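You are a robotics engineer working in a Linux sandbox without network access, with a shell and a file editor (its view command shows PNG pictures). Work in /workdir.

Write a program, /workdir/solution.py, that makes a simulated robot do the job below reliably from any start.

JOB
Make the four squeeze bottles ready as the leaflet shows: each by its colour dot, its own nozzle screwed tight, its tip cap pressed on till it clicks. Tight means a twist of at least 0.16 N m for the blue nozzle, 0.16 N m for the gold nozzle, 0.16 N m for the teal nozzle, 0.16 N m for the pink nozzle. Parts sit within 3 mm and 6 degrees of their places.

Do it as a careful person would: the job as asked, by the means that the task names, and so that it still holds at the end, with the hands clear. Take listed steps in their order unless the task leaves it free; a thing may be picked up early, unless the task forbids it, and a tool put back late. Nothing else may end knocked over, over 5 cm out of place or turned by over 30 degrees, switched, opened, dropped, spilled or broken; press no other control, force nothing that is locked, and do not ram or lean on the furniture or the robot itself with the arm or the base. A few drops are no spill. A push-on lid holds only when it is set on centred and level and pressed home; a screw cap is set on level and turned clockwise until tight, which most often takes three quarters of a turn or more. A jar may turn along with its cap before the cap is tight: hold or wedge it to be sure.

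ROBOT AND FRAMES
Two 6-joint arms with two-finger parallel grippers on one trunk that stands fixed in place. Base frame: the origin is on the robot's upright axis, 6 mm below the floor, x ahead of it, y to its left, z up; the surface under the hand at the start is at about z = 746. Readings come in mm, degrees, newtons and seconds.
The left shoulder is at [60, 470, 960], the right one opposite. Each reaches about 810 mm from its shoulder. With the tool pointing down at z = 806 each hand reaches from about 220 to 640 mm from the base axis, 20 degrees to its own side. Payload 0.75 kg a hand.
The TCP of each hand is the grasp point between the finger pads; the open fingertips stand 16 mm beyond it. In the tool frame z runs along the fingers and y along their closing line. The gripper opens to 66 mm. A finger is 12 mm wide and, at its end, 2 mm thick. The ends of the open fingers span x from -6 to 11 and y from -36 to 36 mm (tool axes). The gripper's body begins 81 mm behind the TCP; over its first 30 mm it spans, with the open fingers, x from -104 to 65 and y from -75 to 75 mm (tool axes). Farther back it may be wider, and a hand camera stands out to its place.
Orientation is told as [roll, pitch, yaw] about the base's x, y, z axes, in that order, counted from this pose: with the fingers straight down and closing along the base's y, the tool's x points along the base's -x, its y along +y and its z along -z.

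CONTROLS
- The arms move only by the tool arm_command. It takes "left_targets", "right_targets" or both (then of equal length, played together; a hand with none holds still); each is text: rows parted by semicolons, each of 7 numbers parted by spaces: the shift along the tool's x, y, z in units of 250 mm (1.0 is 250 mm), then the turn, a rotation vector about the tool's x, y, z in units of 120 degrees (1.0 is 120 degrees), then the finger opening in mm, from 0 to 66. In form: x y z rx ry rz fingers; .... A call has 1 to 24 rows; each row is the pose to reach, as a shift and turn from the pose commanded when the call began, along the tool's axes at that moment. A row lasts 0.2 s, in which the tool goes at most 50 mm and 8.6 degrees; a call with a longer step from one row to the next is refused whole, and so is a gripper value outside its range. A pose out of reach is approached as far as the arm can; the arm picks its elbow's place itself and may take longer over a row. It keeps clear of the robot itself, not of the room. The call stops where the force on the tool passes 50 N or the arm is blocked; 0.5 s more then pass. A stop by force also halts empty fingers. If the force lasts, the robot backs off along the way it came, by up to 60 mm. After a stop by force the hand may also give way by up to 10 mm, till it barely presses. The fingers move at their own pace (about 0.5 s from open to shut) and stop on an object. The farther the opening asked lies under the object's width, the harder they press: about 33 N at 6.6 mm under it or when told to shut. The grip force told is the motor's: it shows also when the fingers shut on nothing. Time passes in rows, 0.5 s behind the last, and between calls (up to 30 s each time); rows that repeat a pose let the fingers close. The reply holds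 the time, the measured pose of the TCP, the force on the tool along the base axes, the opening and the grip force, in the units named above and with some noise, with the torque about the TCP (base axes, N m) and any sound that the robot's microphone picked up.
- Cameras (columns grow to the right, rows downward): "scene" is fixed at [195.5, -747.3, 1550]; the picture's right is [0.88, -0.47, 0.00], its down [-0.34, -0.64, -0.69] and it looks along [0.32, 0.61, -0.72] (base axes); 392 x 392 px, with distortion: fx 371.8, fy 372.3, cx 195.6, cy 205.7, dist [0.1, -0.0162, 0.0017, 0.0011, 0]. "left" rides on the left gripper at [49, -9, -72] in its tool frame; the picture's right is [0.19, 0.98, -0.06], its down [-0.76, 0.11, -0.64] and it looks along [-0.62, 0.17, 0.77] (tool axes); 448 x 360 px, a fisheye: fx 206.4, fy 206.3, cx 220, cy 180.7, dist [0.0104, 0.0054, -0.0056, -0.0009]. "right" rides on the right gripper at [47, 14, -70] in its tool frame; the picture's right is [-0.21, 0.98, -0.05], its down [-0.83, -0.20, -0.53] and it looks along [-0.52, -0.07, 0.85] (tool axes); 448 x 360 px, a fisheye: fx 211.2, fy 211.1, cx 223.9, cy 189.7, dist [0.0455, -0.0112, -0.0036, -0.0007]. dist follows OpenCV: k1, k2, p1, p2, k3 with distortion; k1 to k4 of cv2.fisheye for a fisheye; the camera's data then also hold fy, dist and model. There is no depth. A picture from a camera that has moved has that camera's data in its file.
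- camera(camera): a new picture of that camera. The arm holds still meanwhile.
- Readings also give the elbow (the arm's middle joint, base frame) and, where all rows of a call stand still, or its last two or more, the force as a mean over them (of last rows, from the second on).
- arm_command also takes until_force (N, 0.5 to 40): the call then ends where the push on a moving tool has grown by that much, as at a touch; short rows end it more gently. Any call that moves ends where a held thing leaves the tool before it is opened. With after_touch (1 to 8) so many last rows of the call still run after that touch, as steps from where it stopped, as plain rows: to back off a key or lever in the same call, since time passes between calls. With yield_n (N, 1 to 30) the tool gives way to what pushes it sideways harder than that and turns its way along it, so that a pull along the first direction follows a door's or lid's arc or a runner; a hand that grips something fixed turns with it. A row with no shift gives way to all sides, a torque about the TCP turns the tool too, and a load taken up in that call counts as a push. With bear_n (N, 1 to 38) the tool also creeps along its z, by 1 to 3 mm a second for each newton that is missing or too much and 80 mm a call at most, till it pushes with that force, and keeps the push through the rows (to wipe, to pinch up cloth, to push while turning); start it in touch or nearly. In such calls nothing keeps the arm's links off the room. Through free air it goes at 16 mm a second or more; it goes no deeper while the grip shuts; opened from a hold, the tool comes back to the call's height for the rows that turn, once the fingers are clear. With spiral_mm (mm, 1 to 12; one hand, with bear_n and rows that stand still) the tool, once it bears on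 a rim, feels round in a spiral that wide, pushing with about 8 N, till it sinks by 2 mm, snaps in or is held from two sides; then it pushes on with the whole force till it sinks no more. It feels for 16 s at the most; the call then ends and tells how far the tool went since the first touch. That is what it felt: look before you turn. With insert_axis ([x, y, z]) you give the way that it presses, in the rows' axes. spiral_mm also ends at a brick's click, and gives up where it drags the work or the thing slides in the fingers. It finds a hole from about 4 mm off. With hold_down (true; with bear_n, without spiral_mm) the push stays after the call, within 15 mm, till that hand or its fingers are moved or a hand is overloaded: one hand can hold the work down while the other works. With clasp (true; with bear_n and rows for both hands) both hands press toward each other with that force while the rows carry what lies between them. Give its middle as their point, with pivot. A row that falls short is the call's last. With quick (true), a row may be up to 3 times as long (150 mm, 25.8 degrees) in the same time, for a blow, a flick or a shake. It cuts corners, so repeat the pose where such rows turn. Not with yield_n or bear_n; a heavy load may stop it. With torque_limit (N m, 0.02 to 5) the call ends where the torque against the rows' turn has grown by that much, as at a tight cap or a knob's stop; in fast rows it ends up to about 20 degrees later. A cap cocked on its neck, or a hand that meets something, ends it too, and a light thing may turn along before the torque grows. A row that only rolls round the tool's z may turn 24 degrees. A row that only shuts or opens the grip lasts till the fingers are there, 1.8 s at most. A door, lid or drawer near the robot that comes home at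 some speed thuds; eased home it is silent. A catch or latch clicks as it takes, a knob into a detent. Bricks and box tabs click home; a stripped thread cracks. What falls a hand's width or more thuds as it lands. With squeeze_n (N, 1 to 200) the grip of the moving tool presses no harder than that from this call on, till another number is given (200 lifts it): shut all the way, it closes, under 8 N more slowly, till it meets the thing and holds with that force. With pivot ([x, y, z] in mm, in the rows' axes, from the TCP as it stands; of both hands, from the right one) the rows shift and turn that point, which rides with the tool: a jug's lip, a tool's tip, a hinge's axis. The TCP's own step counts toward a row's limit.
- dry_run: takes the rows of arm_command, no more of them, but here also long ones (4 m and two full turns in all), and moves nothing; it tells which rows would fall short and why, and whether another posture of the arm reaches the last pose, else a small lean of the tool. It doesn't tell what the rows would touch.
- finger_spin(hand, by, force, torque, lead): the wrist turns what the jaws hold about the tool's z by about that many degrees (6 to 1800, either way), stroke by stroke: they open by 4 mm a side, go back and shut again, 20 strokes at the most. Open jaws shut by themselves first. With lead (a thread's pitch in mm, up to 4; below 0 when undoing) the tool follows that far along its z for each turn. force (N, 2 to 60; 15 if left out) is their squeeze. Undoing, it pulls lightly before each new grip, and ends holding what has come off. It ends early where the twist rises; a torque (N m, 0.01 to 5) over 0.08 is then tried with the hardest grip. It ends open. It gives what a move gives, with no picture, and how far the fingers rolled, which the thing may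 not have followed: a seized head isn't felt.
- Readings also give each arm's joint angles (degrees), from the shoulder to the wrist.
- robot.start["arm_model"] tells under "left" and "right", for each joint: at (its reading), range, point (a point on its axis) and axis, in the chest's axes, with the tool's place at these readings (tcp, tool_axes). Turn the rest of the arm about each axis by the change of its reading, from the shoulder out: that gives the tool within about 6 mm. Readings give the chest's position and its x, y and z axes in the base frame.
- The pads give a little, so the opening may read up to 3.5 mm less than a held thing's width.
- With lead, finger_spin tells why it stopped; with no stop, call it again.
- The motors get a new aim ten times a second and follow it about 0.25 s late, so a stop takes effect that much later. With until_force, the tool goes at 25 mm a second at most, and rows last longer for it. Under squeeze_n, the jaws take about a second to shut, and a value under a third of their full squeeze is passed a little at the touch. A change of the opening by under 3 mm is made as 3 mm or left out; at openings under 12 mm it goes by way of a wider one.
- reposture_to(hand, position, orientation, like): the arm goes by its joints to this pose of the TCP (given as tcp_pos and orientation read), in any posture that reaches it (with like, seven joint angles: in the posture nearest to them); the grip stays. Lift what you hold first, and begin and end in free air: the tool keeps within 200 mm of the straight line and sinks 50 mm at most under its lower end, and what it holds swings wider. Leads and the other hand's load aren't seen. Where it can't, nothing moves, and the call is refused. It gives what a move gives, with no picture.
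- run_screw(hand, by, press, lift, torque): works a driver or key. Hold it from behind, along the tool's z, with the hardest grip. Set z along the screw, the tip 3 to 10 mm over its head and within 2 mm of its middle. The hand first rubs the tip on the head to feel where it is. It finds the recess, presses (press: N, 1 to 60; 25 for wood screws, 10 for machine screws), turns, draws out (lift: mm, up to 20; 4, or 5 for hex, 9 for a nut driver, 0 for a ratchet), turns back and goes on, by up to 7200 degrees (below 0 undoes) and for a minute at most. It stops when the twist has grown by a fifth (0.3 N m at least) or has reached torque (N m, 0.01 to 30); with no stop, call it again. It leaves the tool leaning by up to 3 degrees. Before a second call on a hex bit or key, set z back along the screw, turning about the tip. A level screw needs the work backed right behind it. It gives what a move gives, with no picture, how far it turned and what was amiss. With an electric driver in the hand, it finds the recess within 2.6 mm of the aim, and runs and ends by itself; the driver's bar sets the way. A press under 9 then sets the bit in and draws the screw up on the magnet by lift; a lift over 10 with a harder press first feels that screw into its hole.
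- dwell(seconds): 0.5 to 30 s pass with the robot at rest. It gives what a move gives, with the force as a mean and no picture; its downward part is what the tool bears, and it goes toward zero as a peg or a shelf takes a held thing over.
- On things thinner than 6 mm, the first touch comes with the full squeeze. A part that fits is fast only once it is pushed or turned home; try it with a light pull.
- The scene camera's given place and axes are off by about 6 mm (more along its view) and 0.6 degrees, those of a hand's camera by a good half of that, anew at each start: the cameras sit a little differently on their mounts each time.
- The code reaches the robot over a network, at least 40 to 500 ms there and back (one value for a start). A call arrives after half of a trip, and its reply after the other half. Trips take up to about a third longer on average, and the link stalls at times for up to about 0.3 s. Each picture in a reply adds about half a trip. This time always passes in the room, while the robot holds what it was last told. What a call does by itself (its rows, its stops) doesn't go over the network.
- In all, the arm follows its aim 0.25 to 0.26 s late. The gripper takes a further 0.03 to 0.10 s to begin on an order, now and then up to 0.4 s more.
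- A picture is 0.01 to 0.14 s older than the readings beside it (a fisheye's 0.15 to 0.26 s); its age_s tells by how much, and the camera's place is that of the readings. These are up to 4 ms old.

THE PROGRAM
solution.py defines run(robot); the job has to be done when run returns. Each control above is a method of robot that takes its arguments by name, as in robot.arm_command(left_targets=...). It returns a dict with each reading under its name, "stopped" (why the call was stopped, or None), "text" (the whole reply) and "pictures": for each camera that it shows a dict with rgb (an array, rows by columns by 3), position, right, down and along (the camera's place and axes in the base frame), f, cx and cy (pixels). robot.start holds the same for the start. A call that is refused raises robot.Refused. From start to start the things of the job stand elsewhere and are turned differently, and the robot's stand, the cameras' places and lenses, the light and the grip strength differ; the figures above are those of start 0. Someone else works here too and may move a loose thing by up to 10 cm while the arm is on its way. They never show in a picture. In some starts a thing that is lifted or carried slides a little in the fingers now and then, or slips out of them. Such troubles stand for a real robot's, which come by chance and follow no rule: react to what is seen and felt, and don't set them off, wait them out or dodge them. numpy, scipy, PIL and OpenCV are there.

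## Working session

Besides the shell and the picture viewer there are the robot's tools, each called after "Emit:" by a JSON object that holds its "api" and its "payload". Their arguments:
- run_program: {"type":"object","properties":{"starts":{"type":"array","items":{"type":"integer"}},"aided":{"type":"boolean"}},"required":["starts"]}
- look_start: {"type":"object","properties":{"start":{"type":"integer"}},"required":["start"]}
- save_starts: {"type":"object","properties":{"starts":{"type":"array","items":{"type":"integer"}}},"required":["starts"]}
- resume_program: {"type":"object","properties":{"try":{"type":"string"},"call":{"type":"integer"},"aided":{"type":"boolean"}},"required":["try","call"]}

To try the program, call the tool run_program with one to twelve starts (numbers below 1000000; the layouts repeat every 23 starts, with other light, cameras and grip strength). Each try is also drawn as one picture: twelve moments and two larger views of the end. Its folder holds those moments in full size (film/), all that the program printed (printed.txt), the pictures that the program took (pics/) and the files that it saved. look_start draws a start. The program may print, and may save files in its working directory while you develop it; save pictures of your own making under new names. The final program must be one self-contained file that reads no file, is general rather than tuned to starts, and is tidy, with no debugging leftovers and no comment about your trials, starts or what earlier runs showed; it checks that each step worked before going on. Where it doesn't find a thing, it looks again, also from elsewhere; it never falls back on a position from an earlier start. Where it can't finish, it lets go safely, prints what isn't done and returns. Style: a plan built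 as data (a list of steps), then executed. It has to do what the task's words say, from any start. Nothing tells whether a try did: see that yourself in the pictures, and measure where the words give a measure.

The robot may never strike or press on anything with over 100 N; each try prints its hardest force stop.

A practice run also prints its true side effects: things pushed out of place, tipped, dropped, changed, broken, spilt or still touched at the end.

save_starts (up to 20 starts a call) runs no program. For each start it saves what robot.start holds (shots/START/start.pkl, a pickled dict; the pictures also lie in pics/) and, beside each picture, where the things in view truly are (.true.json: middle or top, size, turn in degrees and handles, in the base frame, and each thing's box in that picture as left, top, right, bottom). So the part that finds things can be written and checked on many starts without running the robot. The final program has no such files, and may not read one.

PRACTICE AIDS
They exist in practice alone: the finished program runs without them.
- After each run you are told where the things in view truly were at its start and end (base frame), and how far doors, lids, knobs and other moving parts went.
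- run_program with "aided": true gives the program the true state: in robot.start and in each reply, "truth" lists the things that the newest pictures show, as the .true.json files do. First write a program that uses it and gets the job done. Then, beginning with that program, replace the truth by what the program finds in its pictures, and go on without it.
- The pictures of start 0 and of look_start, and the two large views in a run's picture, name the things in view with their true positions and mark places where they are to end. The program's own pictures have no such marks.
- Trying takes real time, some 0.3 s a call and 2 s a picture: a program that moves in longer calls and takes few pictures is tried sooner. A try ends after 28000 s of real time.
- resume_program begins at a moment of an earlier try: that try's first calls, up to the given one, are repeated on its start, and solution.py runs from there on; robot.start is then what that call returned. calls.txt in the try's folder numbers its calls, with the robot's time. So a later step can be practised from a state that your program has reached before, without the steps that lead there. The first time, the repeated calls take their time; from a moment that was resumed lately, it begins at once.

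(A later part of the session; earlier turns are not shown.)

```bash
cd /workdir && cat src/p8*.py src/p9*.py
```

```text
# ------------------------------------------------------------------------------------------------
# Getting about and looking
# ------------------------------------------------------------------------------------------------

class Scout:
    """Takes the hands safely to where they are wanted, and keeps the scene up to date through their cameras."""

    def __init__(self, robot):
        self.arms = [Arm(robot, side) for side in HANDS]
        self.scene = Scene(self.arms)

    def route(self, arm, goal):
        """Joint waypoints to the goal, raised at either end and drawn in on the way as far as it takes to stay clear."""
        start, best = arm.joints, (-np.inf, None)
        raised = np.array([[0, -lift, 0, 0, 0, 0] for lift in (0, 6, 12, 20, 32, 48)])
        drawn_in = [np.r_[(start[0] + goal[0]) / 2 - arm.outward * inward, arm.home[1:]] for inward in (0, 12, 25)]
        ways = [[start + raised[a], goal + raised[b], goal] for a, b in sorted(itertools.product(range(len(raised)), repeat=2), key=sum)]
        ways += [[start + lift, via, goal + lift, goal] for via in drawn_in for lift in raised]
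        for way in ways:
            path = np.vstack([np.linspace(a, b, int(joint_travel(a, b) / 1.5) + 2) for a, b in zip([start] + way, way)])
            room = self.scene.clearance(arm, path, arm.opening, laden=True, other_parked=False)
            needed = np.minimum(np.minimum(room[0] + joint_travel(path, start), room[-1] + joint_travel(path, goal)) - 2, 25)
            margin = min((room - needed).min(), joint_room(path).min() - min(joint_room(path[[0, -1]]).min(), 0) + 3)
            if margin >= 0:
                return way
            if room.min() > min(room[0] - 2, room[-1] - 2, 0) and margin > max(best[0], -25):
                best = (margin, way)
        if best[1] is None:
            raise NoWay(f"there is no clear way for the {arm.side} arm")
        return best[1]

    def go(self, arm, goal):
        """Takes one arm to the joints, after parking the other."""
        for other in self.arms:
            if other is not arm and joint_travel(other.joints, other.home) > 5:
                other.swing(self.route(other, other.home))
        arm.swing(self.route(arm, goal))

    def look_from(self, arm, q):
        """A list of the one picture from the joints; empty if there is no clear way there."""
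        try:
            self.go(arm, q)
        except NoWay:
            return []
        return [arm.look()]

    def viewpoints(self, arm, points, distance, without):
        """Joints from which the camera has all the points in sight, with the camera's offset from them for each."""
        spot, sample_view = points.mean(0), View(arm.picture, arm.kinematics, arm.joints, arm.opening)
        azimuth, tilt, roll, away = grid(range(0, 360, 30), (8, 22, 36, 50, 62), range(0, 360, 45), distance * np.array([1, 1.35, 1.9])).T
        poses = arm.facing(spot, away, tool_axes(azimuth, tilt, roll))
        q = arm.kinematics.joints_for(poses)
        good = (joint_room(q) > 4) & sample_view.sees(carry(sample_view.tool @ inverse(poses), points)).all(1)
        q, offsets = q[good], place(poses[good] @ arm.kinematics.true_mount()) - spot
        sight = spot + np.linspace(0.1, 1, 14)[:, None, None] * offsets
        good = np.min([block.distance(sight) for block in self.scene.blocks(without)], (0, 1)) > 6
        good &= self.scene.clearance(arm, q, arm.opening, laden=True) > 20
        return q[good], offsets[good]

    def overview(self, arm, offset=0):
        """Pictures from high up of all of the table that the arm gets over."""
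        views = []
        for x, y in [(300, 560), (480, 560), (660, 560), (660, 380), (480, 380), (280, 380), (280, 190), (480, 190),
                     (660, 190), (620, 0), (520, -130), (450, 0), (290, 0)]:
            spot = np.array([x + offset, (y + offset) * arm.outward, self.scene.table])
            rotations = tool_axes(heading(spot - arm.kinematics.shoulder), np.arange(-6, 66, 3))
            q = arm.kinematics.joints_for(np.concatenate([arm.facing(spot, away, rotations) for away in (290, 360, 430)]))
            q = q[joint_room(q) > 8]
            q = q[self.scene.clearance(arm, q, arm.opening) > 30]
            if len(q):
                views += self.look_from(arm, q[0])
        return views

    def look_ahead(self, arm):
        """Pairs of pictures of the far side of the table."""
        views = []
        for y in (300, 240, 180, 120):
            views += self.look_from(arm, arm.kinematics.joints_for(frame([450, y * arm.outward, 1000], tool_axes(-35 * arm.outward, 56))))
        return views

    def sight_holder(self, views):
        holder = self.scene.holder
        for view in views:
            view.locate()
            fit = search_holder(view, holder.shape, holder.table + holder.shape.height)
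            if fit:
                holder.add(view, fit)

    def calibrate(self, arm, count=8):
        """Looks at the holder in postures that differ as much as can be."""
        holder, views = self.scene.holder, []
        q, offsets = self.viewpoints(arm, carry(holder.pose, holder.shape.half * grid(np.linspace(-1, 1, 7), [-1, 1], [0])), 220, [holder])
        novelty = np.full(len(q), 200.0)
        chosen = []
        while len(chosen) < min(count, len(q)):
            chosen.append(q[np.argmax(novelty / norm(offsets))])
            novelty = np.minimum(novelty, norm((q - chosen[-1]) * [2, 1, 1, 1, 1, 0.5]))
        while chosen:
            newest = self.look_from(arm, chosen.pop(joint_travel(np.array(chosen), arm.joints).argmin()))
            self.sight_holder(newest)
            views += newest
        return views

    def place_leaflet(self, series):
        points = []
        for views in series:
            for view in views:
                view.locate()
            points += [stereo_points(*pair) for pair in zip(views, views[1:])]
        self.scene.leaflet = find_leaflet(np.vstack(points), self.scene.table)

    def survey(self):
        """Calibrates both arms and finds the holder, the leaflet, the boards and the parts."""
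        scene, ahead, views = self.scene, [], []
        for arm in self.arms:
            ahead.append(self.look_ahead(arm))
            self.place_leaflet(ahead)
            views += self.overview(arm)
        self.sight_holder(views)
        if scene.holder.pose is None:
            raise Setback("the holder is not to be seen")
        for arm in self.arms[::-1]:
            views += self.calibrate(arm)
        self.place_leaflet(ahead)
        for view in views:
            view.locate()
        scene.read_dots(views)
        scene.parts = {(kind, colour): kind(colour, scene.holder.shape.scale) for kind in KINDS for colour in COLOURS}
        for part in 2 * list(scene.parts.values()):
            scene.search(part, views)
        for arm in self.arms:
            missing = [part for part in scene.parts.values() if part.pose is None]
            views += self.overview(arm, 70) if missing else []
            for part in missing:
                scene.search(part, views)
        scene.map_ground(views)

    def close_views(self, arm, points, distance, without, count=3, slant=0):
        """Pictures of the points from well apart directions, if possible that far off the vertical."""
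        q, offsets = self.viewpoints(arm, points, distance, without)
        merit = 3 * np.minimum(np.degrees(np.arccos(unit(offsets)[:, 2])) - slant, 0) - 45 * norm(offsets) / distance
        views, apart = [], np.full(len(q), 55.0)
        for _ in range(min(count + 4, len(q))):
            if len(views) < count:
                chosen = np.argmax(merit + apart - joint_travel(q, arm.joints) / 5)
                views += self.look_from(arm, q[chosen])
                apart = np.minimum(apart, np.degrees(norm(unit(offsets) - unit(offsets[chosen]))))
                merit[chosen] = -np.inf
        return views

    def free_arms(self, spot):
        """The arms that hold nothing, the nearest to the spot first."""
        return sorted((arm for arm in self.arms if not arm.load), key=lambda arm: norm(arm.kinematics.shoulder - spot))

    def look_around(self, spot, without):
        """Ever more views: from round the spot, then of the whole table."""
        arms = self.free_arms(spot)
        views = self.close_views(arms[0], spot + grid([-45, 45], [-45, 45], [0]), 260, without, 4)
        yield views
        for arm in arms:
            views = views + self.overview(arm)
            yield views

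    def find_holder(self):
        scene = self.scene
        for views in self.look_around(place(scene.holder.pose), [scene.holder, *(part for part in scene.parts.values() if part.seated)]):
            views = sorted(views, key=lambda view: norm(place(view.pose) - place(scene.holder.pose)))[:6]
            if views and any(scene.track_holder(views, 8, guess).sure for guess in scene.holder_leads(views)):
                return
        raise Setback("the holder is not to be seen")

    def find(self, part, spot):
        """Looks for a loose part whose place is not known."""
        part.pose = None
        if not any(self.scene.search(part, views) for views in self.look_around(spot, [self.scene.holder, *self.scene.stack(part.colour)])):
            raise Setback(f"the {part} is not to be seen")

    def inspect(self, part):
        """Has a close look at the part and its neighbours, and follows those that have been moved."""
        for _ in range(3):
            spot = place(part.pose)
            views = self.close_views(self.free_arms(spot)[0], carry(part.pose, part.shape.corners[::5]), 90 + 1.1 * (part.top - part.foot), [part])
            if not self.scene.search(part, views, lambda other: norm(other - spot) < 180):
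                self.find(part, spot)
            elif norm(place(part.pose) - spot) < 20:
                break
        for other in self.scene.strayed(views):
            self.find(other, place(other.pose))

    def review(self, arm, part):
        """Looks whether the part is on its seat."""
        scene = self.scene
        for again in (False, True):
            if again:
                part.seated = False
                self.find_holder()
            part.pose, part.seated = scene.seat(part), True
            points = place(part.pose) + grid([-20, 20], [-20, 20], [scene.holder.pose[2, 3] + 30 - part.pose[2, 3], part.top])
            views = self.close_views(arm, points, 150, [scene.holder, *scene.stack(part.colour)], 2, 30)
            if not views:
                raise Setback(f"there is no way to see the {part}'s place")
            if scene.track_holder(views, 3).sure:
                break
        fit = fit_shape(scene.solid([part], part.pose), part.pose, views, [1, 1, 2, 0.1, 0.1, 1], (6, 4, 2, 1.5))
        if fit.quality < 0.3 or norm(gap(fit.pose, part.pose)[:2]) > 4:
            part.pose, part.seated = None, False
        return part.seated


# ------------------------------------------------------------------------------------------------
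# Choosing hands, grasps and the places where a part is put down on its way
# ------------------------------------------------------------------------------------------------

HOVER = 45.0
REGRASP_COST = 8.0


def way_out(tool):
    """Upward, as nearly as the fingers can slide along what is between them."""
    closing = tool[..., :3, 1]
    return unit(UP - closing * closing[..., 2:])


def cheapest(costs):
    return np.unravel_index(np.argmin(costs), np.shape(costs))


def rate_grasps(scene, arm, part, pose, grasps, lenience=0.0):
    """For each grasp and each turn about the part's axis: the cost of holding it there, and the tool's pose."""
    tools = part.alike(pose) @ inverse(np.array([grasp.grip for grasp in grasps]))[:, None]
    costs = np.full(tools.shape[:2], np.inf)
    openings = np.array([grasp.opening for grasp in grasps])
    height = part.floor(pose) - scene.table
    floor_error = 0 if scene.holder_block().distance(place(pose) - height * UP) < part.top / 2 else wrap(height, BOARD)
    for opening in set(openings):
        rows, columns = np.nonzero((openings == opening)[:, None] & (lean(tools) > 98 - lenience))
        tool = tools[rows, columns]
        q, above = arm.kinematics.joints_for(np.stack([tool, shifted(tool, HOVER * way_out(tool))]))
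        slack = np.minimum(joint_room(q), joint_room(above)) + min(lenience, 3)
        good = (slack > 1) & (np.abs(q - above).max(-1) < 40)
        if good.any():
            room = scene.clearance(arm, q[good], opening, [part], floor_error) + lenience
            costs[rows[good], columns[good]] = np.where(room > 1.5, 30 / np.clip(room, 1, 8) + 40 / (np.minimum(slack[good], 30) + 4), np.inf)
    return costs + 20 * np.abs(tools[..., 2, 1]) + [[grasp.cost] for grasp in grasps], tools


def best_grasp(scene, part, grasps, lenience=0.0, ahead=0.0):
    """The arm, the grasp and the tool's pose that cost least where the part is, with what lies ahead of each grasp."""
    costs, tools = zip(*(rate_grasps(scene, arm, part, part.pose, grasps, lenience) for arm in scene.arms))
    costs = np.add(costs, np.expand_dims(ahead, -1))
    if costs.min() == np.inf:
        raise Setback(f"there is no way to handle the {part}")
    hand, grasp, spin = cheapest(costs)
    return scene.arms[hand], grasps[grasp], tools[hand][grasp, spin]


def resting_poses(scene, part):
    """Poses on free, even spots: between the arms, and in easy reach of each."""
    spots = grid(range(240, 620, 12), range(-480, 481, 12), [0])
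    spots[:, 2] = scene.ground(spots)
    room = np.min([block.distance(spots + 10 * UP) for block in scene.blocks([part])], 0)
    merit = np.minimum(room, 90) + 10 * np.minimum(scene.flat[scene.cells(spots)], part.top + 14)
    attitudes = np.vstack([grid([0] if part.round else [0, 30, 60], [0]), grid(range(0, 360, 60), [90])])
    rotations = about("z", attitudes[:, 0]) @ about("y", attitudes[:, 1])
    return [pose for wanted in ([320, 0], [400, 230], [400, -230])
            for pose in part.resting(spots[np.argmax(merit - 0.3 * norm(spots[:, :2] - wanted))], rotations)]


class Itinerary:
    """The cheapest way for a part to its seat: in one grasp, or put down and taken anew at stops on the way."""

    def __init__(self, scene, part):
        self.scene, self.part = scene, part
        for self.lenience in (0, 2, 4.5):
            self.stops = [scene.seat(part)]
            self.ahead = np.zeros(1)       # the cost from each stop on
            self.in_hand = self.rate(self.stops[0]) + [grasp.fitting_cost for grasp in part.grasps]
            taking = self.rate(part.pose)
            if (taking + self.in_hand).min() > 36:
                self.add_stops(resting_poses(scene, part))
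            if (taking + self.in_hand).min() < np.inf:
                break

    def rate(self, pose):
        return np.array([rate_grasps(self.scene, arm, self.part, pose, self.part.grasps, self.lenience)[0].min(1) for arm in self.scene.arms])

    def add_stops(self, poses):
        costs = np.array([self.rate(pose) for pose in poses])
        for _ in range(4):
            ahead = REGRASP_COST + lean(np.array(poses)) / 30 + (costs + self.in_hand).min((1, 2))
            self.in_hand = np.minimum(self.in_hand, (costs + ahead[:, None, None]).min(0))
        self.stops, self.ahead = self.stops + poses, np.r_[self.ahead, ahead]

    def how_to_take(self):
        return best_grasp(self.scene, self.part, self.part.grasps, self.lenience, self.in_hand)

    def where_to(self, arm, width):
        """For the grip that the arm has really got: whether it can go on to the seat, and the tool's pose at the next stop."""
        for lenience in (0, 4):
            costs, tools = zip(*(rate_grasps(self.scene, arm, self.part, stop, [Grasp(arm.grip, width)], 2 + lenience) for stop in self.stops))
            costs = np.array(costs)[:, 0] + self.ahead[:, None]
            if costs.min() < np.inf:
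                stop, spin = cheapest(costs)
                return stop == 0, tools[stop][0, spin]
            if len(self.stops) == 1:
                self.add_stops(resting_poses(self.scene, self.part))
            self.ahead[1:] = np.minimum(self.ahead[1:], 500)
        raise Setback(f"there is no place to put the {self.part}")


class Stroke:
    """The best arc along which a hand can turn a seated nozzle clockwise, again and again."""

    def __init__(self, scene, nozzle):
        grasps, options = nozzle.turning_grasps, []
        for arm in scene.arms:
            costs, tools = rate_grasps(scene, arm, nozzle, shifted(scene.seat(nozzle), (nozzle.sunk - nozzle.THREAD) * UP), grasps)
            q = arm.kinematics.joints_for(tools)
            pace = np.nan_to_num(np.abs(q - np.roll(q, 1, 1)).max(-1), nan=999)
            steps = np.where(pace < 35, np.maximum(costs, np.roll(costs, 1, 1)) + pace / 10, np.inf) + (180 - lean(tools)) / 15
            worst = steps
            for count in range(2, 15):
                worst = np.maximum(worst, np.roll(steps, count - 1, 1))
                options.append((worst.min() + 70 / count, arm, grasps[cheapest(worst)[0]], tools[cheapest(worst)], 10 * count))
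        cost, self.arm, self.grasp, self.tool, self.span = min(options, key=lambda option: option[0])
        if cost == np.inf:
            raise Setback(f"there is no room to turn the {nozzle}")
        self.nozzle, self.angle, self.idle = nozzle, 0, None

    def pose(self, angle, push=0.0):
        """The tool's pose that far into the stroke. It follows the thread, and aims lower by the push."""
        height = self.nozzle.grip_height + (self.span - angle) / 360 * self.nozzle.LEAD - push
        return self.tool @ self.grasp.grip @ frame(np.multiply.outer(height, UP), about("z", np.negative(angle))) @ inverse(self.grasp.grip)

    def move_to(self, angle, push=0.0, leeway=0.8):
        self.arm.trace(self.pose(np.linspace(self.angle, angle, int(abs(angle - self.angle) / 3) + 2), push), leeway)
        self.angle = angle

    def go_back(self):
        self.move_to(0, leeway=1.8)
        self.arm.rest()

    def rehearse(self):
        """Goes through the stroke with open fingers, to learn what the joints' friction reads as."""
        self.idle = []
        for angle in np.linspace(0, self.span, max(self.span // 12, 5) + 1)[1:]:
            self.move_to(angle)
            self.idle.append((angle, self.arm.twist(3 if angle < 40 else 1)))
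        self.go_back()

    def twist(self, samples):
        angles, idle = np.transpose(self.idle)
        return self.arm.twist(samples) - np.average(idle, weights=np.exp(-((angles - self.angle) / 12) ** 2))

    def turn(self, step, end, push, limit):
        """Turns the held nozzle step by step; tells whether the twist has reached the limit."""
        for angle in np.linspace(0, end, int(np.ceil(end / step)) + 1)[1:]:
            self.nozzle.turned += angle - self.angle
            self.move_to(angle, push)
            if self.twist(1) > limit - 0.02 and self.twist(4) > limit:
                return True
        return False
```

```bash
cd /workdir && cat src/pa*.py src/pb*.py
```

```text
# ------------------------------------------------------------------------------------------------
# The handiwork
# ------------------------------------------------------------------------------------------------

SNUG_TWIST, TIGHT_TWIST = 0.11, 0.25      # N m; the job asks for 0.16

# Where a part is tried, in turn, round the place where its seat is seen.
PROBES = np.vstack([np.zeros(3), 2.0 * about("z", [0, 180, 60, 240, 120, 300])[..., 0], 3.8 * about("z", np.arange(0, 1800, 150))[..., 0]])

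# A cap clicks only while it is level, so the hardest push also rocks it.
LIGHT_PUSHES = [(force, 0) for force in (2, 4, 6)]
CAP_PUSHES = [(force, 0) for force in range(6, 35, 4)] + [(36, shift) for shift in PROBES[6::-1]]


class Worker(Scout):
    def reach_over(self, arm, part, grasp, tool):
        """Brings the open hand over the part; gives the tool's pose for the grasp as a last look corrects it."""
        if arm.load:
            raise Setback(f"the {arm.side} hand is not free")
        arm.set_fingers(grasp.opening)
        self.go(arm, arm.kinematics.joints_for(shifted(tool, HOVER * way_out(tool))))
        view, spot = arm.look(), place(part.pose)
        if part.seated:
            shift = self.scene.sight_stack(part.colour, view)
            shift, there = shift + place(part.pose) - spot, True
        else:
            fit = fit_shape(part.shape, part.pose, [view], view.across(spot, 3, 0.3), (8, 5, 3, 2, 1.5), [self.scene.open_to(view, spot, [part])])
            shift, there = place(fit.pose) - spot, fit.quality > 0.3
            part.pose = shifted(part.pose, shift * there)
        if not there or norm(shift) > 5:
            grasp.cost += 2
            raise Setback(f"the {part} has moved")
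        return shifted(tool, shift)

    def close_on(self, arm, part, grasp, tool, squeeze):
        """Brings the open fingers round the part and shuts them."""
        if norm(place(arm.pose) - place(tool)) > 15:
            arm.slide(shifted(tool, 6 * way_out(tool)))
        arm.settle(tool)
        arm.set_fingers(0, squeeze)
        if not -4.5 < arm.opening - grasp.width < 2.5:
            grasp.cost += 5
            raise Setback(f"the fingers did not get a proper hold of the {part}")

    def release(self, arm, part):
        """Opens the fingers, again and again if the part is seen to cling to one of them."""
        width = arm.opening
        for again in range(4):
            if again:
                arm.set_fingers(0, 8)
            for more in (5, 15):
                arm.set_fingers(min(width + more, WIDE_OPEN))
            view, spot = arm.look(), place(part.pose)
            closing = view.tool[:3, 1]
            stayed, *clinging = (fit_shape(part.shape, shifted(part.pose, side * closing), [view], view.across(spot, 1.5, 2), (8, 5, 3, 2, 1.5))
                                 for side in (0, -7, 7))
            if not any(fit.sure and fit.quality > max(stayed.quality - 0.05, 0.55) and abs((place(fit.pose) - spot) @ closing) > 4.5 for fit in clinging):
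                return

    def let_go(self, arm, part=None):
        """Opens the fingers and draws them off upward."""
        if arm.load:
            part, arm.load = arm.load, None
            part.pose = part.at_rest(arm.pose @ arm.grip)
        if arm.asked_opening == 0 and part:
            self.release(arm, part)
        elif arm.asked_opening == 0:
            arm.set_fingers(min(arm.opening + 15, WIDE_OPEN))
        self.rise(arm, way_out(arm.pose))

    def rise(self, arm, way=UP):
        for distance in (HOVER, HOVER / 2):
            target = shifted(arm.pose, distance * way)
            if joint_room(arm.kinematics.joints_for(target)) > -6:
                return arm.slide(target)
        arm.swing([arm.joints - [0, 5, 0, 0, 0, 0]])

    def check_grip(self, arm):
        """Measures how the part sits in the fingers, where it may have slid; gives the view."""
        part = arm.load
        if arm.opening < 2.5:
            part.pose = arm.load = None
            raise Setback(f"the {part} has slipped out of the fingers")
        view = arm.look()
        expected = view.tool @ arm.grip
        downs = -way_out(view.tool), -axes(expected) @ axes(part.pose).T @ way_out(part.pose @ inverse(arm.grip))
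        unmoved = fit_shape(part.shape, expected, [view], view.across(place(view.tool), 1.0, 0.4), (5, 3, 2, 1.5))
        options = [(unmoved.quality + 0.13, unmoved.pose)]
        for down, distance in itertools.product(unit(np.linspace(*downs, 3)), (3, 7, 12)):
            sliding = np.kron(np.eye(2), np.c_[np.cross(view.tool[:3, 1], down), view.tool[:3, 1], down]) * [1, 0.5, 4, 0.5, 3, 0.5]
            slid = fit_shape(part.shape, shifted(expected, distance * down), [view], sliding, (8, 5, 3, 2, 1.5))
            plain = norm(np.cross(place(slid.pose) - place(unmoved.pose), unit(place(expected) - place(view.pose)))) > 2.2
            options.append((slid.quality - 0.12 * (not plain), slid.pose))     # a slide along the line of sight is easily imagined
        part.pose = max(options, key=lambda option: option[0])[1]
        arm.grip = inverse(view.tool) @ part.pose
        return view

    def pick_up(self, arm, part, grasp, tool):
        self.close_on(arm, part, grasp, self.reach_over(arm, part, grasp, tool), LIGHT_GRIP)
        change = gap(part.nearest_alike(inverse(arm.pose) @ part.pose, grasp.grip), grasp.grip)
        arm.load, arm.grip = part, nudged(grasp.grip, change * [1, 0, 1, 0, 1, 0])     # the pads square up the rest
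        part.pose = arm.pose @ arm.grip
        self.rise(arm)
        self.check_grip(arm)

    def put_down(self, arm, tool):
        pose = tool @ arm.grip
        self.go(arm, arm.kinematics.joints_for(shifted(tool, 30 * UP)))
        self.check_grip(arm)
        arm.lower(shifted(pose @ inverse(arm.grip), -1.5 * UP), 1.5)
        arm.ease_off()
        self.let_go(arm)

    def sight_seat(self, arm, view):
        """With the part held over its seat: the tool's pose that puts it there, from one picture of both."""
        part = arm.load
        shift = self.scene.sight_stack(part.colour, view)
        return part.nearest_alike(shifted(self.scene.seat(part), shift), view.tool @ arm.grip) @ inverse(arm.grip)

    def came_along(self, part, view, lift):
        """Whether what is under the held part has been lifted with it, which shows that the two are joined."""
        scene = self.scene
        return bool(scene.stack(part.colour)) and (scene.fit_stack(part.colour, view, 1, lift).quality
                                                   > scene.fit_stack(part.colour, view, 1).quality + 0.1)

    def feel_way_in(self, arm):
        """Lowers the held part at one place after the other until it goes in; gives the tool's pose for its seat."""
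        part = arm.load
        entry = part.ENTRY * part.scale
        view, arm.sounds = self.check_grip(arm), ""
        for probe in PROBES:
            tool = self.sight_seat(arm, view)
            height = arm.lower(shifted(tool, probe), entry)
            if height < entry - max(3.5, entry / 4) or arm.clicked:
                return tool
            touch = arm.pose
            arm.settle(shifted(touch, 13 * UP), 1.5)
            view = self.check_grip(arm)
            if self.came_along(part, view, place(view.tool) - place(touch)):
                arm.lower(shifted(touch, -UP), 1)
                return touch
            if height > entry + 7:
                break
        raise Setback(f"the {part} does not go in")

    def set_in_place(self, arm, tool):
        part = arm.load
        self.go(arm, arm.kinematics.joints_for(shifted(tool, (part.ENTRY + 17) * UP)))
        arm.slide(shifted(tool, (part.ENTRY + 13) * UP))
        self.push_home(arm, part, self.feel_way_in(arm))
        self.let_go(arm)
        if not self.review(arm, part):
            raise Setback(f"the {part} has not stayed in its place")

    def push_home(self, arm, part, tool):
        """Presses a cap until it clicks or the fingers slide down on it, and anything else lightly."""
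        if isinstance(part, Cap):
            arm.set_fingers(0)
            arm.press(CAP_PUSHES, lambda: arm.clicked or arm.height_over(tool) < -4)
            part.fast = arm.clicked
        else:
            arm.press(LIGHT_PUSHES, lambda: arm.height_over(tool) < -3)

    def mount(self, part):
        """Gets the part to its seat."""
        for _ in range(6):
            seat = place(self.scene.seat(part))
            if part.pose is None and not self.review(self.free_arms(seat)[0], part):
                self.find(part, seat)
            if not part.seated:
                part.fast, part.turned = False, 0
                self.inspect(part)
            if part.seated:
                return
            itinerary = Itinerary(self.scene, part)
            arm, grasp, tool = itinerary.how_to_take()
            self.pick_up(arm, part, grasp, tool)
            arrives, tool = itinerary.where_to(arm, grasp.width)
            (self.set_in_place if arrives else self.put_down)(arm, tool)
        if not part.seated:
            raise Setback(f"the {part} has not got to its place")

    def tighten(self, nozzle):
        """Runs the nozzle down until it is snug, then tightens it in a short stroke of its own."""
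        if nozzle.fast:
            return
        stroke = Stroke(self.scene, nozzle)
        arm, stops = stroke.arm, 0
        stroke.tool = self.reach_over(arm, nozzle, stroke.grasp, stroke.tool)
        arm.slide(stroke.pose(0))
        stroke.rehearse()
        for _ in range(900 // stroke.span + 8):
            firm = stops > 0 or nozzle.turned > 1.2 * nozzle.TURNS
            self.close_on(arm, nozzle, stroke.grasp, stroke.pose(0), FULL_GRIP if firm else LIGHT_GRIP)
            if firm:     # the push keeps the holder from turning along
                stopped = stroke.turn(4, min(stroke.span, 36), 3, TIGHT_TWIST)
            else:
                stopped = stroke.turn(35 if nozzle.turned + stroke.span < 0.75 * nozzle.TURNS else 12, stroke.span, 1, SNUG_TWIST)
            stops, early = stops + 1 if stopped else 0, nozzle.turned < 0.75 * nozzle.TURNS
            nozzle.fast = firm and stops > 3 * early
            slipping = firm and not stopped and (nozzle.turned > 1.2 * nozzle.TURNS or stroke.twist(4) > SNUG_TWIST)
            # Too low down, a fingertip rubs on the bottle and stops the stroke early; too high up, the fingers slip.
            nozzle.grip_height = np.clip(nozzle.grip_height + (stopped and early) - 1.5 * slipping, -4, 3)
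            if nozzle.fast or slipping:
                break
            if firm:
                self.release(arm, nozzle)
            else:
                arm.set_fingers(stroke.grasp.opening)
            stroke.go_back()
        self.let_go(arm, nozzle)
        if not (self.review(arm, nozzle) and nozzle.fast):
            raise Setback(f"the {nozzle} has not come tight")

    def click(self, cap):
        """Presses a cap that is on its tip but has not clicked, with the ends of the shut fingers."""
        if cap.fast:
            return
        arm, grasp, tool = best_grasp(self.scene, cap, cap.pressing_grasps)
        tool, arm.sounds = self.reach_over(arm, cap, grasp, tool), ""
        arm.settle(shifted(tool, 9 * UP))
        arm.lower(tool, 3)
        self.push_home(arm, cap, tool)
        self.rise(arm)
        arm.set_fingers(WIDE_OPEN)
        if not (self.review(arm, cap) and cap.fast):
            raise Setback(f"the {cap} has not clicked")

    def recover(self):
        """After a setback: lifts the hands away, makes sure of the holder's place and puts down what is held."""
        for arm in self.arms:
            if arm.load:
                self.rise(arm)
                self.check_grip(arm)
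            elif arm.asked_opening == 0 or self.scene.clearance(arm, arm.joints[None], arm.opening)[0] < 15:
                self.let_go(arm)
        self.find_holder()
        for arm in self.arms:
            if arm.load:
                itinerary = Itinerary(self.scene, arm.load)
                itinerary.ahead[0] = np.inf
                self.put_down(arm, itinerary.where_to(arm, arm.opening)[1])

    def park(self):
        """Takes the hands out of the way; what is still held is first lowered onto whatever is under it."""
        for arm in self.arms:
            if arm.load:
                arm.lower(shifted(arm.pose, (self.scene.table - arm.load.floor(arm.pose @ arm.grip)) * UP), np.inf)
                self.let_go(arm)
            arm.swing(self.route(arm, arm.home))


# ------------------------------------------------------------------------------------------------
# The plan
# ------------------------------------------------------------------------------------------------

ROUNDS, ATTEMPTS = 3, 3


@dataclass
class Step:
    wording: str
    part: Part
    actions: tuple       # methods of the worker, each of which checks its own result
    after: object        # the step that this one builds on, if any
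    done: bool = False


def make_plan(scene):
    """The leaflet's three stages, each a list of steps that begins with the pocket hardest to reach."""
    def reach(colour):
        return min(norm(place(scene.seat(scene.parts[Bottle, colour])) - arm.kinematics.shoulder) for arm in scene.arms)

    colours = sorted(COLOURS, key=reach, reverse=True)
    stages = [[None] * len(colours)]
    for kind, wording, actions in ((Bottle, "stand the {} by its dot", (Worker.mount,)),
                                   (Nozzle, "screw the {} on tight", (Worker.mount, Worker.tighten)),
                                   (Cap, "press the {} on till it clicks", (Worker.mount, Worker.click))):
        parts = [scene.parts[kind, colour] for colour in colours]
        stages.append([Step(wording.format(part), part, actions, after) for part, after in zip(parts, stages[-1])])
    return stages[1:]


def attempt(robot, action, *arguments):
    """Tells whether the action went through."""
    try:
        action(*arguments)
    except (Setback, robot.Refused) as trouble:
        print(f"Setback: {trouble}")
        return False
    return True


def carry_out(robot, worker, stage):
    """Tries each step a few times, and comes back to it after the others, which may have been in its way."""
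    for step in ROUNDS * stage:
        for _ in range(ATTEMPTS):
            if not step.done and (step.after is None or step.after.done):
                step.done = all(attempt(robot, action, worker, step.part) for action in step.actions)
                if not step.done:
                    any(attempt(robot, worker.recover) for _ in range(ATTEMPTS))


def run(robot):
    worker = Worker(robot)
    if any(attempt(robot, worker.survey) for _ in range(ATTEMPTS)):
        plan = make_plan(worker.scene)
        for stage in plan:
            carry_out(robot, worker, stage)
        left = [step.wording for stage in plan for step in stage if not step.done]
    else:
        left = ["the whole job"]
    attempt(robot, worker.park)
    print("Not done: " + "; ".join(left) if left else "All four bottles are ready.")
```

```bash
cd /workdir/exp && cat ed.py && grep -n "fingers\b" ../src/*.py | grep -v '"""' | head; grep -n "patches\|\.tints\|\.rgb" ../src/*.py; cat tr.sh; cat nw2.py; cat it.py
```

```text
def sub(f,a,b,c=1):
    import glob
    f=glob.glob('/workdir/src/'+f+'*')[0] if '/' not in f else f
    s=open(f).read(); assert a in s,(f,a); open(f,'w').write(s.replace(a,b,c))
def cut(f,a,b,new):
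    import glob
    f=glob.glob('/workdir/src/'+f+'*')[0] if '/' not in f else f
    s=open(f).read(); i=s.index(a); j=s.index(b,i+1) if b else len(s); open(f,'w').write(s[:i]+new+s[j:])
../src/p3_views.py:57:        self.fingers = hidden
../src/p5_parts.py:105:    spare: float = 14.0  # how much wider than the part the fingers open
../src/p6_arm.py:88:        fingers = np.vstack([finger_rings(opening, side, FINGER_LEVELS).reshape(-1, 3) for side in (-1, 1)])
../src/p6_arm.py:90:        centres = np.concatenate([carry(self.kinematics.true_pose(q), np.vstack([fingers, GRIPPER_BALLS[:, :3]])), forearm], 1)
../src/p6_arm.py:91:        return centres, np.r_[np.zeros(len(fingers)), GRIPPER_BALLS[:, 3], np.full(4, 36)]
../src/p6_arm.py:232:    def set_fingers(self, opening, squeeze=FULL_GRIP):
../src/p7_scene.py:119:        room = np.minimum((above + 8 * ((above > 0) & (radii == 0))).min(1), 40)     # fingers may graze the table
../src/pa_work.py:20:        arm.set_fingers(grasp.opening)
../src/pa_work.py:40:        arm.set_fingers(0, squeeze)
../src/pa_work.py:43:            raise Setback(f"the fingers did not get a proper hold of the {part}")
../src/p3_views.py:45:        self.rgb = cv2.GaussianBlur(self.raw.astype(np.float32), (0, 0), 0.7)
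../src/p3_views.py:61:        lit = np.bincount(radii, self.rgb.max(2).ravel() > 25) / np.maximum(np.bincount(radii), 1)
../src/p3_views.py:68:        pixels = self.rgb[::4, ::4][self.free[::4, ::4] > 0]
../src/p3_views.py:72:        r, g, b = cv2.split(self.rgb / np.float32(cast))
../src/p4_holder.py:37:        colours = sample(view.rgb, lines, cv2.INTER_CUBIC)
../src/p4_holder.py:48:    flat, seen = sample(view.rgb, view.project(spots)) + 1, view.sees(spots)
../src/p5_parts.py:81:        colours = sample(view.rgb, lines, cv2.INTER_CUBIC)
../src/p5_parts.py:82:        tint = np.choose(kinds[:, None], [sample(view.tints[piece.colour], lines) for piece in self.pieces])
../src/p5_parts.py:264:def patches(view, colour):
../src/p5_parts.py:265:    """The hulls of the patches of a colour, at several strengths, each with its middle."""
../src/p5_parts.py:266:    tint = view.tints[colour] * view.free
../src/p5_parts.py:284:    """Where patches of its colour suggest that the part lies: for each such place, its likeliest poses."""
../src/p5_parts.py:290:        for hull, middle in patches(view, part.colour):
../src/p7_scene.py:136:            votes += weight * np.sign(sample(view.tints["gold"], view.project(spots)) - 0.1)
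../src/p7_scene.py:150:        votes = {colour: sum(view.sees(dots) * sample(view.tints[colour], view.project(dots)) for view in views) for colour in COLOURS}
../src/p7_scene.py:201:        """The holder's last pose, and those suggested by patches that lie as far apart as the dots of their colours."""
../src/p7_scene.py:204:            spots = [[view.on_level(middle, self.holder.pose[2, 3]) for _, middle in patches(view, colour)] for colour in self.dots]
#!/bin/bash
# tr.sh run [first] [last]: compact trace
awk -v a=${2:-0} -v b=${3:-99999} '{ if ($0 ~ /^\[/) n=substr($1,2)+0; if (n>=a && n<=b) print }' /workdir/runs/$1/trace.txt | sed -E 's/^\[([0-9]+) [0-9]+s\]/\1/; s/ +/ /g; s/\[ /[/g; s/\. / /g; s/\.\]/]/g; s/ \]/]/g; s/-0([] ])/0\1/g; s/array//; s/ 0 0 0\]/]/' 
exec(open('/workdir/exp/lib.py').read())
run,n,name=sys.argv[1],int(sys.argv[2]),sys.argv[3]; S,R=scout(run,n); sc=S.scene; p=[p for p in sc.parts.values() if str(p)==name][0]; a=S.free_arms(place(p.pose))[0]
print(R.start['arm_model'][a.side]['range'])
for i,g in enumerate(p.grasps):
    T=p.alike(p.pose)@inverse(g.grip); T=T[lean(T)>92]
    if not len(T): continue
    q=a.kinematics.joints_for(T); ab=a.kinematics.joints_for(shifted(T,HOVER*way_out(T))); ok=joint_room(q)>-25
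    if not ok.any(): continue
    T,q,ab=T[ok],q[ok],ab[ok]; room=sc.clearance(a,q,g.opening,[p]); k=np.argmax(np.minimum(room,joint_room(q))); c,r=a.balls(q[k:k+1],g.opening); gr=c[0,:,2]-r-sc.ground(c[0])
    print(PITCHES[i] if i<29 else i,'tilt %d'%(180-lean(T[k])),q[k].round(),'jr %d %d room %.1f ground %.1f ball %d'%(joint_room(q[k]),joint_room(ab[k]),room[k],gr.min(),gr.argmin()))
exec(open('/workdir/exp/lib.py').read())
run,n,name=sys.argv[1],int(sys.argv[2]),sys.argv[3]; S,R=scout(run,n); sc=S.scene; p=[p for p in sc.parts.values() if str(p)==name][0]; t=time.time()
I=Itinerary(sc,p); a,g,T=I.how_to_take(); print(I.lenience,a.side,[x is g for x in p.grasps].index(True),g.width,a.kinematics.joints_for(T),lean(T),T[2,1]); a.grip=g.grip; a.load=p; ok,T=I.where_to(a,g.width); print(ok,place(T),lean(T),lean(T@g.grip),time.time()-t)
```

```bash
cd /workdir/exp && grep -n "pink tip cap" ../runs/044_start6/trace.txt | cut -c1-200 | head -20; ls ../runs/044_start6/state*; grep -n "blue tip cap\|Setback" ../runs/044_start20/trace.txt | cut -c1-200 | head -40
```

```text
465:[1986 1915s] mount pink tip cap
467:Setback: there is no way to handle the pink tip cap
471:[2022 1967s] mount pink tip cap
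473:Setback: there is no way to handle the pink tip cap
477:[2058 2020s] mount pink tip cap
479:Setback: there is no way to handle the pink tip cap
618:[2420 2338s] mount pink tip cap
620:Setback: there is no way to handle the pink tip cap
624:[2453 2381s] mount pink tip cap
626:Setback: there is no way to handle the pink tip cap
630:[2491 2426s] mount pink tip cap
632:Setback: there is no way to handle the pink tip cap
636:[2529 2471s] mount pink tip cap
638:Setback: there is no way to handle the pink tip cap
../runs/044_start6/state1085.pkl
../runs/044_start6/state1154.pkl
../runs/044_start6/state1441.pkl
../runs/044_start6/state1527.pkl
../runs/044_start6/state1763.pkl
../runs/044_start6/state1833.pkl
../runs/044_start6/state1986.pkl
../runs/044_start6/state2003.pkl
../runs/044_start6/state2022.pkl
../runs/044_start6/state2039.pkl
../runs/044_start6/state2058.pkl
../runs/044_start6/state2075.pkl
../runs/044_start6/state2094.pkl
../runs/044_start6/state2161.pkl
../runs/044_start6/state2198.pkl
../runs/044_start6/state2220.pkl
../runs/044_start6/state2239.pkl
../runs/044_start6/state227.pkl
../runs/044_start6/state2350.pkl
../runs/044_start6/state2420.pkl
../runs/044_start6/state2432.pkl
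../runs/044_start6/state2453.pkl
../runs/044_start6/state2470.pkl
../runs/044_start6/state2491.pkl
../runs/044_start6/state2508.pkl
../runs/044_start6/state2529.pkl
../runs/044_start6/state357.pkl
../runs/044_start6/state430.pkl
../runs/044_start6/state503.pkl
../runs/044_start6/state572.pkl
../runs/044_start6/state641.pkl
478:[1937 1801s] mount blue tip cap
480:[1952 1814s] pick_up R blue tip cap pitch60/w12 [ 433 -252  771] t30
515:[2003 1865s] click blue tip cap
518:Setback: the blue pocket is not where it was
522:[2037 1894s] mount blue tip cap
523:[2037 1894s] click blue tip cap
526:Setback: the blue pocket is not where it was
530:[2066 1918s] mount blue tip cap
531:[2066 1918s] click blue tip cap
534:Setback: the blue pocket is not where it was
658:[2340 2177s] mount blue tip cap
659:[2340 2177s] click blue tip cap
662:Setback: the blue pocket is not where it was
666:[2372 2203s] mount blue tip cap
667:[2372 2203s] click blue tip cap
670:Setback: the blue pocket is not where it was
674:[2401 2227s] mount blue tip cap
675:[2401 2227s] click blue tip cap
678:Setback: the blue pocket is not where it was
682:[2430 2249s] mount blue tip cap
683:[2430 2249s] click blue tip cap
686:Setback: the blue pocket is not where it was
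690:[2459 2270s] mount blue tip cap
691:[2459 2270s] click blue tip cap
694:Setback: the blue pocket is not where it was
```

```bash
cd /workdir/exp && cat lib.py; cat pf.py; ./tr.sh 044_start6 1986 2022; python3 nw2.py 044_start6 2003 "pink tip cap" | head -40; ./tr.sh 044_start20 1975 2070
```

```text
import glob,pickle,sys,time,os
for _f in sorted(glob.glob('/workdir/src/p*.py')): exec(compile(open(_f).read(),_f,'exec'))
np.set_printoptions(precision=2,suppress=True,linewidth=200)
def load(run,name='log.pkl'): return pickle.load(open(f'/workdir/runs/{run}/{name}','rb'))
def show(name,ims,cols):
    ims=[np.ascontiguousarray(i).astype(np.uint8) for i in ims]
    while len(ims)%cols: ims.append(ims[0]*0)
    cv2.imwrite(f'/workdir/v/{name}.png',np.vstack([np.hstack(ims[i:i+cols]) for i in range(0,len(ims),cols)])[:,:,::-1])
def truths(L):
    T={}
    for tag,r in L:
        for t in r.get('truth') or []: T.setdefault(t['name'],t)
    return T
def rpose(r,h): return frame(r[h+'_tcp_pos'],Rotation.from_euler('xyz',r[h+'_orientation'],degrees=True).as_matrix()@about('y',180))
def kins(r): return {h:Kinematics([60,470 if h=='left' else -470,959.9],inverse(rpose(r,h))@camera_pose(r['pictures'][h])) for h in HANDS}
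def mkview(K,r,h): return View(r['pictures'][h],K[h],K[h].read_joints(rpose(r,h)),r[h+'_grip_width'])
def calib(L,verbose=False):
    K=kins(L[0][1]); C=Calibration(list(K.values()))
    for tag,r in L:
        if tag in('view','survey'):
            h=list(r['pictures'])[0]; v=mkview(K,r,h); f=search_holder(v,C.shape,C.table+C.shape.height)
            if verbose: print(tag[0]+h[0],'-' if f is None else '%.2f/%d'%(f.quality,f.hits),end=' ')
            if f: C.add(v,f)
    return K,C

class End(BaseException): pass
class Replay:
    class Refused(Exception): pass
    def __init__(s,run,stop=1e9):
        L=load(run); s.start=L[0][1]; s.R={r['n']:('camera',r) for t,r in L[1:]}; s.R.update({n:(k,r) for n,k,kw,r in load(run,'moves.pkl')}); s.n=0; s.stop=stop; s.truth=truths(L)
    def __getattr__(s,k):
        if k.startswith('__'): raise AttributeError(k)
        def g(**kw):
            s.n+=1
            if s.n>s.stop or s.n not in s.R or s.R[s.n][0]!=k: raise End(s.n,k)
            return s.R[s.n][1]
        return g
exec(open('/workdir/exp/dev.py').read())
def scout(run,n,at=None):
    """Worker with the state of checkpoint n and the readings of call at."""
    R=Replay(run); S=Worker(R); load_state(S,load(run,f'state{n}.pkl')); set_at(S,R,at or n); return S,R
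def set_at(S,R,at):
    st=dict(R.start)
    for k in sorted(R.R):
        if k<=at: st.update(R.R[k][1])
    for a in S.arms: a.reply=st
def rows_of(R,n,run):
    kw=[m[2] for m in load(run,'moves.pkl') if m[0]==n][0]; h='left' if 'left_targets' in kw else 'right'
    r=np.array([x.split() for x in kw[h+'_targets'].split(';')],float); return frame(250*r[:,:3],turn(120*r[:,3:6]))
from lib import *
# pf.py run n1,n2,.. [crop] [cols]: pictures with the fits drawn (red: before, green: after)
run=sys.argv[1]; L={r['n']:(t,r) for t,r in load(run)[1:]}; F=load(run,'fits.pkl'); ims=[]; crop=int(sys.argv[3]) if len(sys.argv)>3 else 0
ns=[]
for w in sys.argv[2].split(','): a,b=(w.split('-')*2)[:2] if '-' in w else (w,w); ns+=[n for n in L if int(a)<=n<=int(b)]
for n in ns:
    tag,r=L[n]; h=list(r['pictures'])[0]; im=np.asarray(r['pictures'][h]['rgb'],np.uint8); P=[(who,a,b) for m,who,vs in F for a,b,k in vs if k==n]; P=list({who:(who,a,b) for who,a,b in P[::-1] if len(sys.argv)<6 or who in sys.argv[5]}.values())
    c=np.array([224,180]); w=360
    if crop:
        Q=[b for who,a,b in P if who!='fit_holder' and len(b)]; w=crop
        if Q: c=np.vstack(Q).mean(0)
    k=330/w; o=c-w/2; im=cv2.warpAffine(im,np.array([[k,0,-o[0]*k],[0,k,-o[1]*k]]),(330,330),flags=cv2.INTER_CUBIC)
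    for who,a,b in P:
        for x,y in (b-o)*k: cv2.circle(im,(int(round(x)),int(round(y))),1,(0,255,0) if who!='fit_stack' else (255,0,0),-1)
    cv2.putText(im,f"{n} {h[0]} {tag}",(2,12),0,.45,(255,255,0),1); ims.append(im)
show('a',ims,min(len(ims),int(sys.argv[4]) if len(sys.argv)>4 else 4))
1986 fit fit_holder q0.68/637 [-0.6 -0.6 1.3 0.2 0.1 -0.1]
1986 fit review q0.76/122 [0.8 0.2 1.2]
1986 review -> 1 ('[0 1 -1] l0/0', np.True_, 785, ([0., 0., 0]))
1986 mount pink tip cap
2003 inspect -> [191 382 32] l49/90
Setback: there is no way to handle the pink tip cap
2003 recover
2003 find_holder
2022 fit fit_holder q0.60/1700 [0.5 0.5 1 0 0 0.2]
2022 mount pink tip cap
[[-175.0, 175.0], [-104.0, 70.0], [0.0, 0.0], [2.0, 178.0], [-175.0, 175.0], [-105.0, 126.0], [-175.0, 175.0]]
40 tilt 71 [25. 84. 24. 78. 57. 30.] jr -15 1 room -14.5 ground -7.0 ball 211
50 tilt 71 [25. 84. 24. 78. 57. 30.] jr -15 1 room -12.6 ground -7.0 ball 211
60 tilt 54 [27. 80. 21. 54. 57. 35.] jr -12 5 room -11.4 ground 23.8 ball 1
70 tilt 54 [27. 80. 21. 54. 57. 35.] jr -12 5 room -11.9 ground 26.4 ball 1
80 tilt 40 [32. 73. 27. 35. 52. 32.] jr -5 7 room -8.9 ground 26.3 ball 1
90 tilt 40 [32. 73. 27. 35. 52. 32.] jr -5 7 room -9.7 ground 28.6 ball 1
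100 tilt 29 [39. 73. 25.  2. 51. 13.] jr -5 -6 room -8.3 ground 28.3 ball 7
110 tilt 28 [41. 74. 21. -3. 54.  7.] jr -8 -14 room -8.1 ground 30.1 ball 7
120 tilt 58 [  41.   58.   70. -143.    5.  -32.] jr -6 -9 room -7.7 ground -3.8 ball 212
130 tilt 58 [  41.   58.   70. -143.    5.  -32.] jr -6 -9 room -7.7 ground -3.8 ball 212
140 tilt 48 [  41.   59.   63.  -22.    8. -153.] jr -3 0 room -8.1 ground 23.6 ball 212
29 tilt 48 [  41.   59.   63.  -22.    8. -153.] jr -3 0 room -8.1 ground 23.6 ball 212
30 tilt 58 [  41.   58.   70. -140.    5.  145.] jr -7 -9 room -7.7 ground 26.0 ball 202
31 tilt 58 [  41.   58.   70. -140.    5.  145.] jr -7 -9 room -7.7 ground 26.0 ball 202
32 tilt 68 [  41.   60.   74. -165.   20.  170.] jr -1 1 room -7.2 ground 7.3 ball 204
33 tilt 68 [  41.   60.   74. -165.   20.  170.] jr -1 1 room -7.2 ground 7.3 ball 204
34 tilt 76 [  47.   64.   70. -134.   35.  172.] jr -3 -4 room -8.6 ground -5.5 ball 202
35 tilt 77 [  46.   64.   73. -146.   35.  173.] jr -5 -4 room -9.2 ground -9.2 ball 202
36 tilt 54 [  28.   78.   25.   55.   55. -147.] jr -9 6 room -11.4 ground 23.7 ball 95
37 tilt 54 [  28.   78.   25.   55.   55. -147.] jr -9 6 room -12.0 ground 26.3 ball 95
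38 tilt 82 [  26.   76.   50.  108.   51. -168.] jr -7 -6 room -14.1 ground -11.7 ball 204
39 tilt 77 [  25.   77.   41.   94.   53. -161.] jr -9 -2 room -12.4 ground -3.1 ball 195
1976 fit check_grip q0.80/18 [0 0 0]
1976 fit check_grip q0.80/18 [0.1 0 3]
1976 fit check_grip q0.14/32 [0.1 0.1 -2.1 0.1 -0.1 0]
1976 fit check_grip q0.14/32 [0 -0.1 2.9 -0.1 0.1 0]
1976 fit check_grip q0.79/18 [-1.3 -1.6 2.1 0.1 -0.2 0]
1976 fit check_grip q0.79/18 [-3 -3.6 5]
1976 fit check_grip q0.09/34 [0.8 -0.6 -1.6 0.4 -0.3 0]
1976 fit check_grip q0.80/19 [-1.9 -2.4 0 0.3 -0.1 0]
1976 fit check_grip q0.80/18 [-4.2 -5.2 0 0.3 -0.2 0]
1976 fit check_grip q0.80/18 [-7.4 -8.9 -0.1 0.4 -0.4 0]
1976 check_grip -> ('[2 1 0] l0/1', ([1.4, -0.1, 12.7]))
1976 fit fit_holder q0.68/172 [0.7 0.4 0.4 0 0.1 -0.1]
1976 fit fit_stack q0.66/108 [0.2 0 0.2]
1990 lower -> 1.75 [0.1 0 1.7 0.2 -0.1 -0.1]
1993 fit release q0.71/48 [-0.1 0.2 0.1 0.2 0.1 -0.4]
1993 fit release q0.72/48 [-4.6 5.5 0.2 -0.9 1.6 -0.4]
1993 fit release q0.67/48 [4.3 -5.1 -0.1 -0.1 1 -0.3]
2003 fit fit_holder q0.64/644 [0.5 -0.3 1.2 -0.2 0 0]
2003 fit review q0.79/90 [0.1 1 1.5 0 0 0.2]
2003 review -> 1 ('[0 0 -2] l0/0', False, 0, ([0., 0., 0]))
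2003 click blue tip cap
2015 fit fit_holder q0.42/3 [-0.6 0.1 0 0 0 0.1]
2015 fit fit_stack q0.00/0 [0 0 0]
Setback: the blue pocket is not where it was
2015 recover
2019 find_holder
2037 fit fit_holder q0.63/2084 [-0.4 -0.2 0.2 -0.2 0 0]
2037 mount blue tip cap
2037 click blue tip cap
2044 fit fit_holder q0.49/4 [-0.1 0 0 0 0 0.1]
2044 fit fit_stack q0.00/0 [0 0 0]
Setback: the blue pocket is not where it was
2044 recover
2048 find_holder
2066 fit fit_holder q0.64/2081 [0.1 0 0.4 -0.2 0 0]
2066 mount blue tip cap
2066 click blue tip cap
```

```bash
cd /workdir/exp && grep -n "survey ->" ../runs/044_start6/trace.txt | cut -c1-700; grep -n " find " ../runs/044_start6/trace.txt | cut -c1-100 | head; cat se.py; cat sv.py;  python3 pf.py 044_start20 2015,2044 0 2
```

```text
1:[227 307s]    survey ->  (('blue', 'gold', 'teal', 'pink'), ['[1 0 0] l0/0', '[2 0 0] l0/0', '[0 1 1] l0/0', '[ 1  0 -1] l0/0', '[-2 -1 -4] l90/90', '[ 0 -2 -4] l85/90', '[ 0 23  6] l71/114', '[ 0  1 -5] l90/90', '[186 379  38] l43/90', '[-2  1 -1] l90/90', '[-2  2  0] l54/90', '[-2  1 -3] l90/90'])
538:[2256 2196s] find gold tip cap 
# se.py run state "part" a-b : search with the pictures of those calls
exec(open('/workdir/exp/lib.py').read())
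run,n,name=sys.argv[1],int(sys.argv[2]),sys.argv[3]; a,b=map(int,sys.argv[4].split('-')); S,R=scout(run,n); sc=S.scene; p=[p for p in sc.parts.values() if str(p)==name][0]
K={x.side:x.kinematics for x in S.arms}; L=[r for t,r in load(run)[1:] if a<=r['n']<=b]; V=[mkview(K,r,list(r['pictures'])[0]) for r in L]
for r in L: R.truth.update({t['name']:t for t in r['truth']})
fl=Scene.fit_loose
def f2(s,p,v,g): f=fl(s,p,v,g); print(place(g[0]).round(),f and ('%.2f'%f.quality,terr(R,sc,p,f.pose))); return f
Scene.fit_loose=f2
print(len(V),sc.search(p,V),terr(R,sc,p),p.seated)
if p.pose is not None and not p.seated: I=Itinerary(sc,p); a,g,T=I.how_to_take(); print(I.lenience,a.side,[x is g for x in p.grasps].index(True),g.width,lean(T),T[2,1])
exec(open('lib.py').read())
# sv.py run "pink bottle": replay the survey's search for a part
run,name=sys.argv[1:3]; st=min(int(os.path.basename(f)[5:-4]) for f in glob.glob(f'/workdir/runs/{run}/state*.pkl')); S,R=scout(run,st); sc=S.scene; views=[]; T=load(run,f'state{st}.pkl')['truth']
a,b=(int(sys.argv[3]),int(sys.argv[4])) if len(sys.argv)>3 else (0,st)
for tag,r in load(run)[1:]:
    if a<=r['n']<=b and tag!='look_ahead': h=list(r['pictures'])[0]; A=S.arms[HANDS.index(h)]; A.reply=r; views.append(View(r['pictures'][h],A.kinematics,A.joints,A.opening)); views[-1].n=r['n']; T.update({t['name']:t for t in r['truth']})
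p=[p for p in sc.parts.values() if str(p)==name][0]; t=T[tname(p)]; print(t['centre'],t['tilt'],sc.table); _f=fit_shape
def fit_shape(s,P,V,*a,**k): f=_f(s,P,V,*a,**k); print(place(P).round(),'->',place(f.pose).round(),'l%d q%.2f/%d fl%.0f'%(lean(f.pose),f.quality,f.tried,p.floor(f.pose)-sc.table),[v.n for v in V]); return f
print(sc.search(p,views)); c=np.array(t['centre'],float); ims=[]
for v in sorted([v for v in views if v.sees(c[None])[0]],key=lambda v:norm(place(v.pose)-c))[:8]:
    o=v.project(c)-50; im=cv2.warpAffine(v.raw,np.array([[3,0,-3*o[0]],[0,3,-3*o[1]]]),(300,300),flags=cv2.INTER_CUBIC); cv2.putText(im,str(v.n),(2,12),0,.45,(255,255,0),1); ims.append(im)
show('a',ims,4)
```

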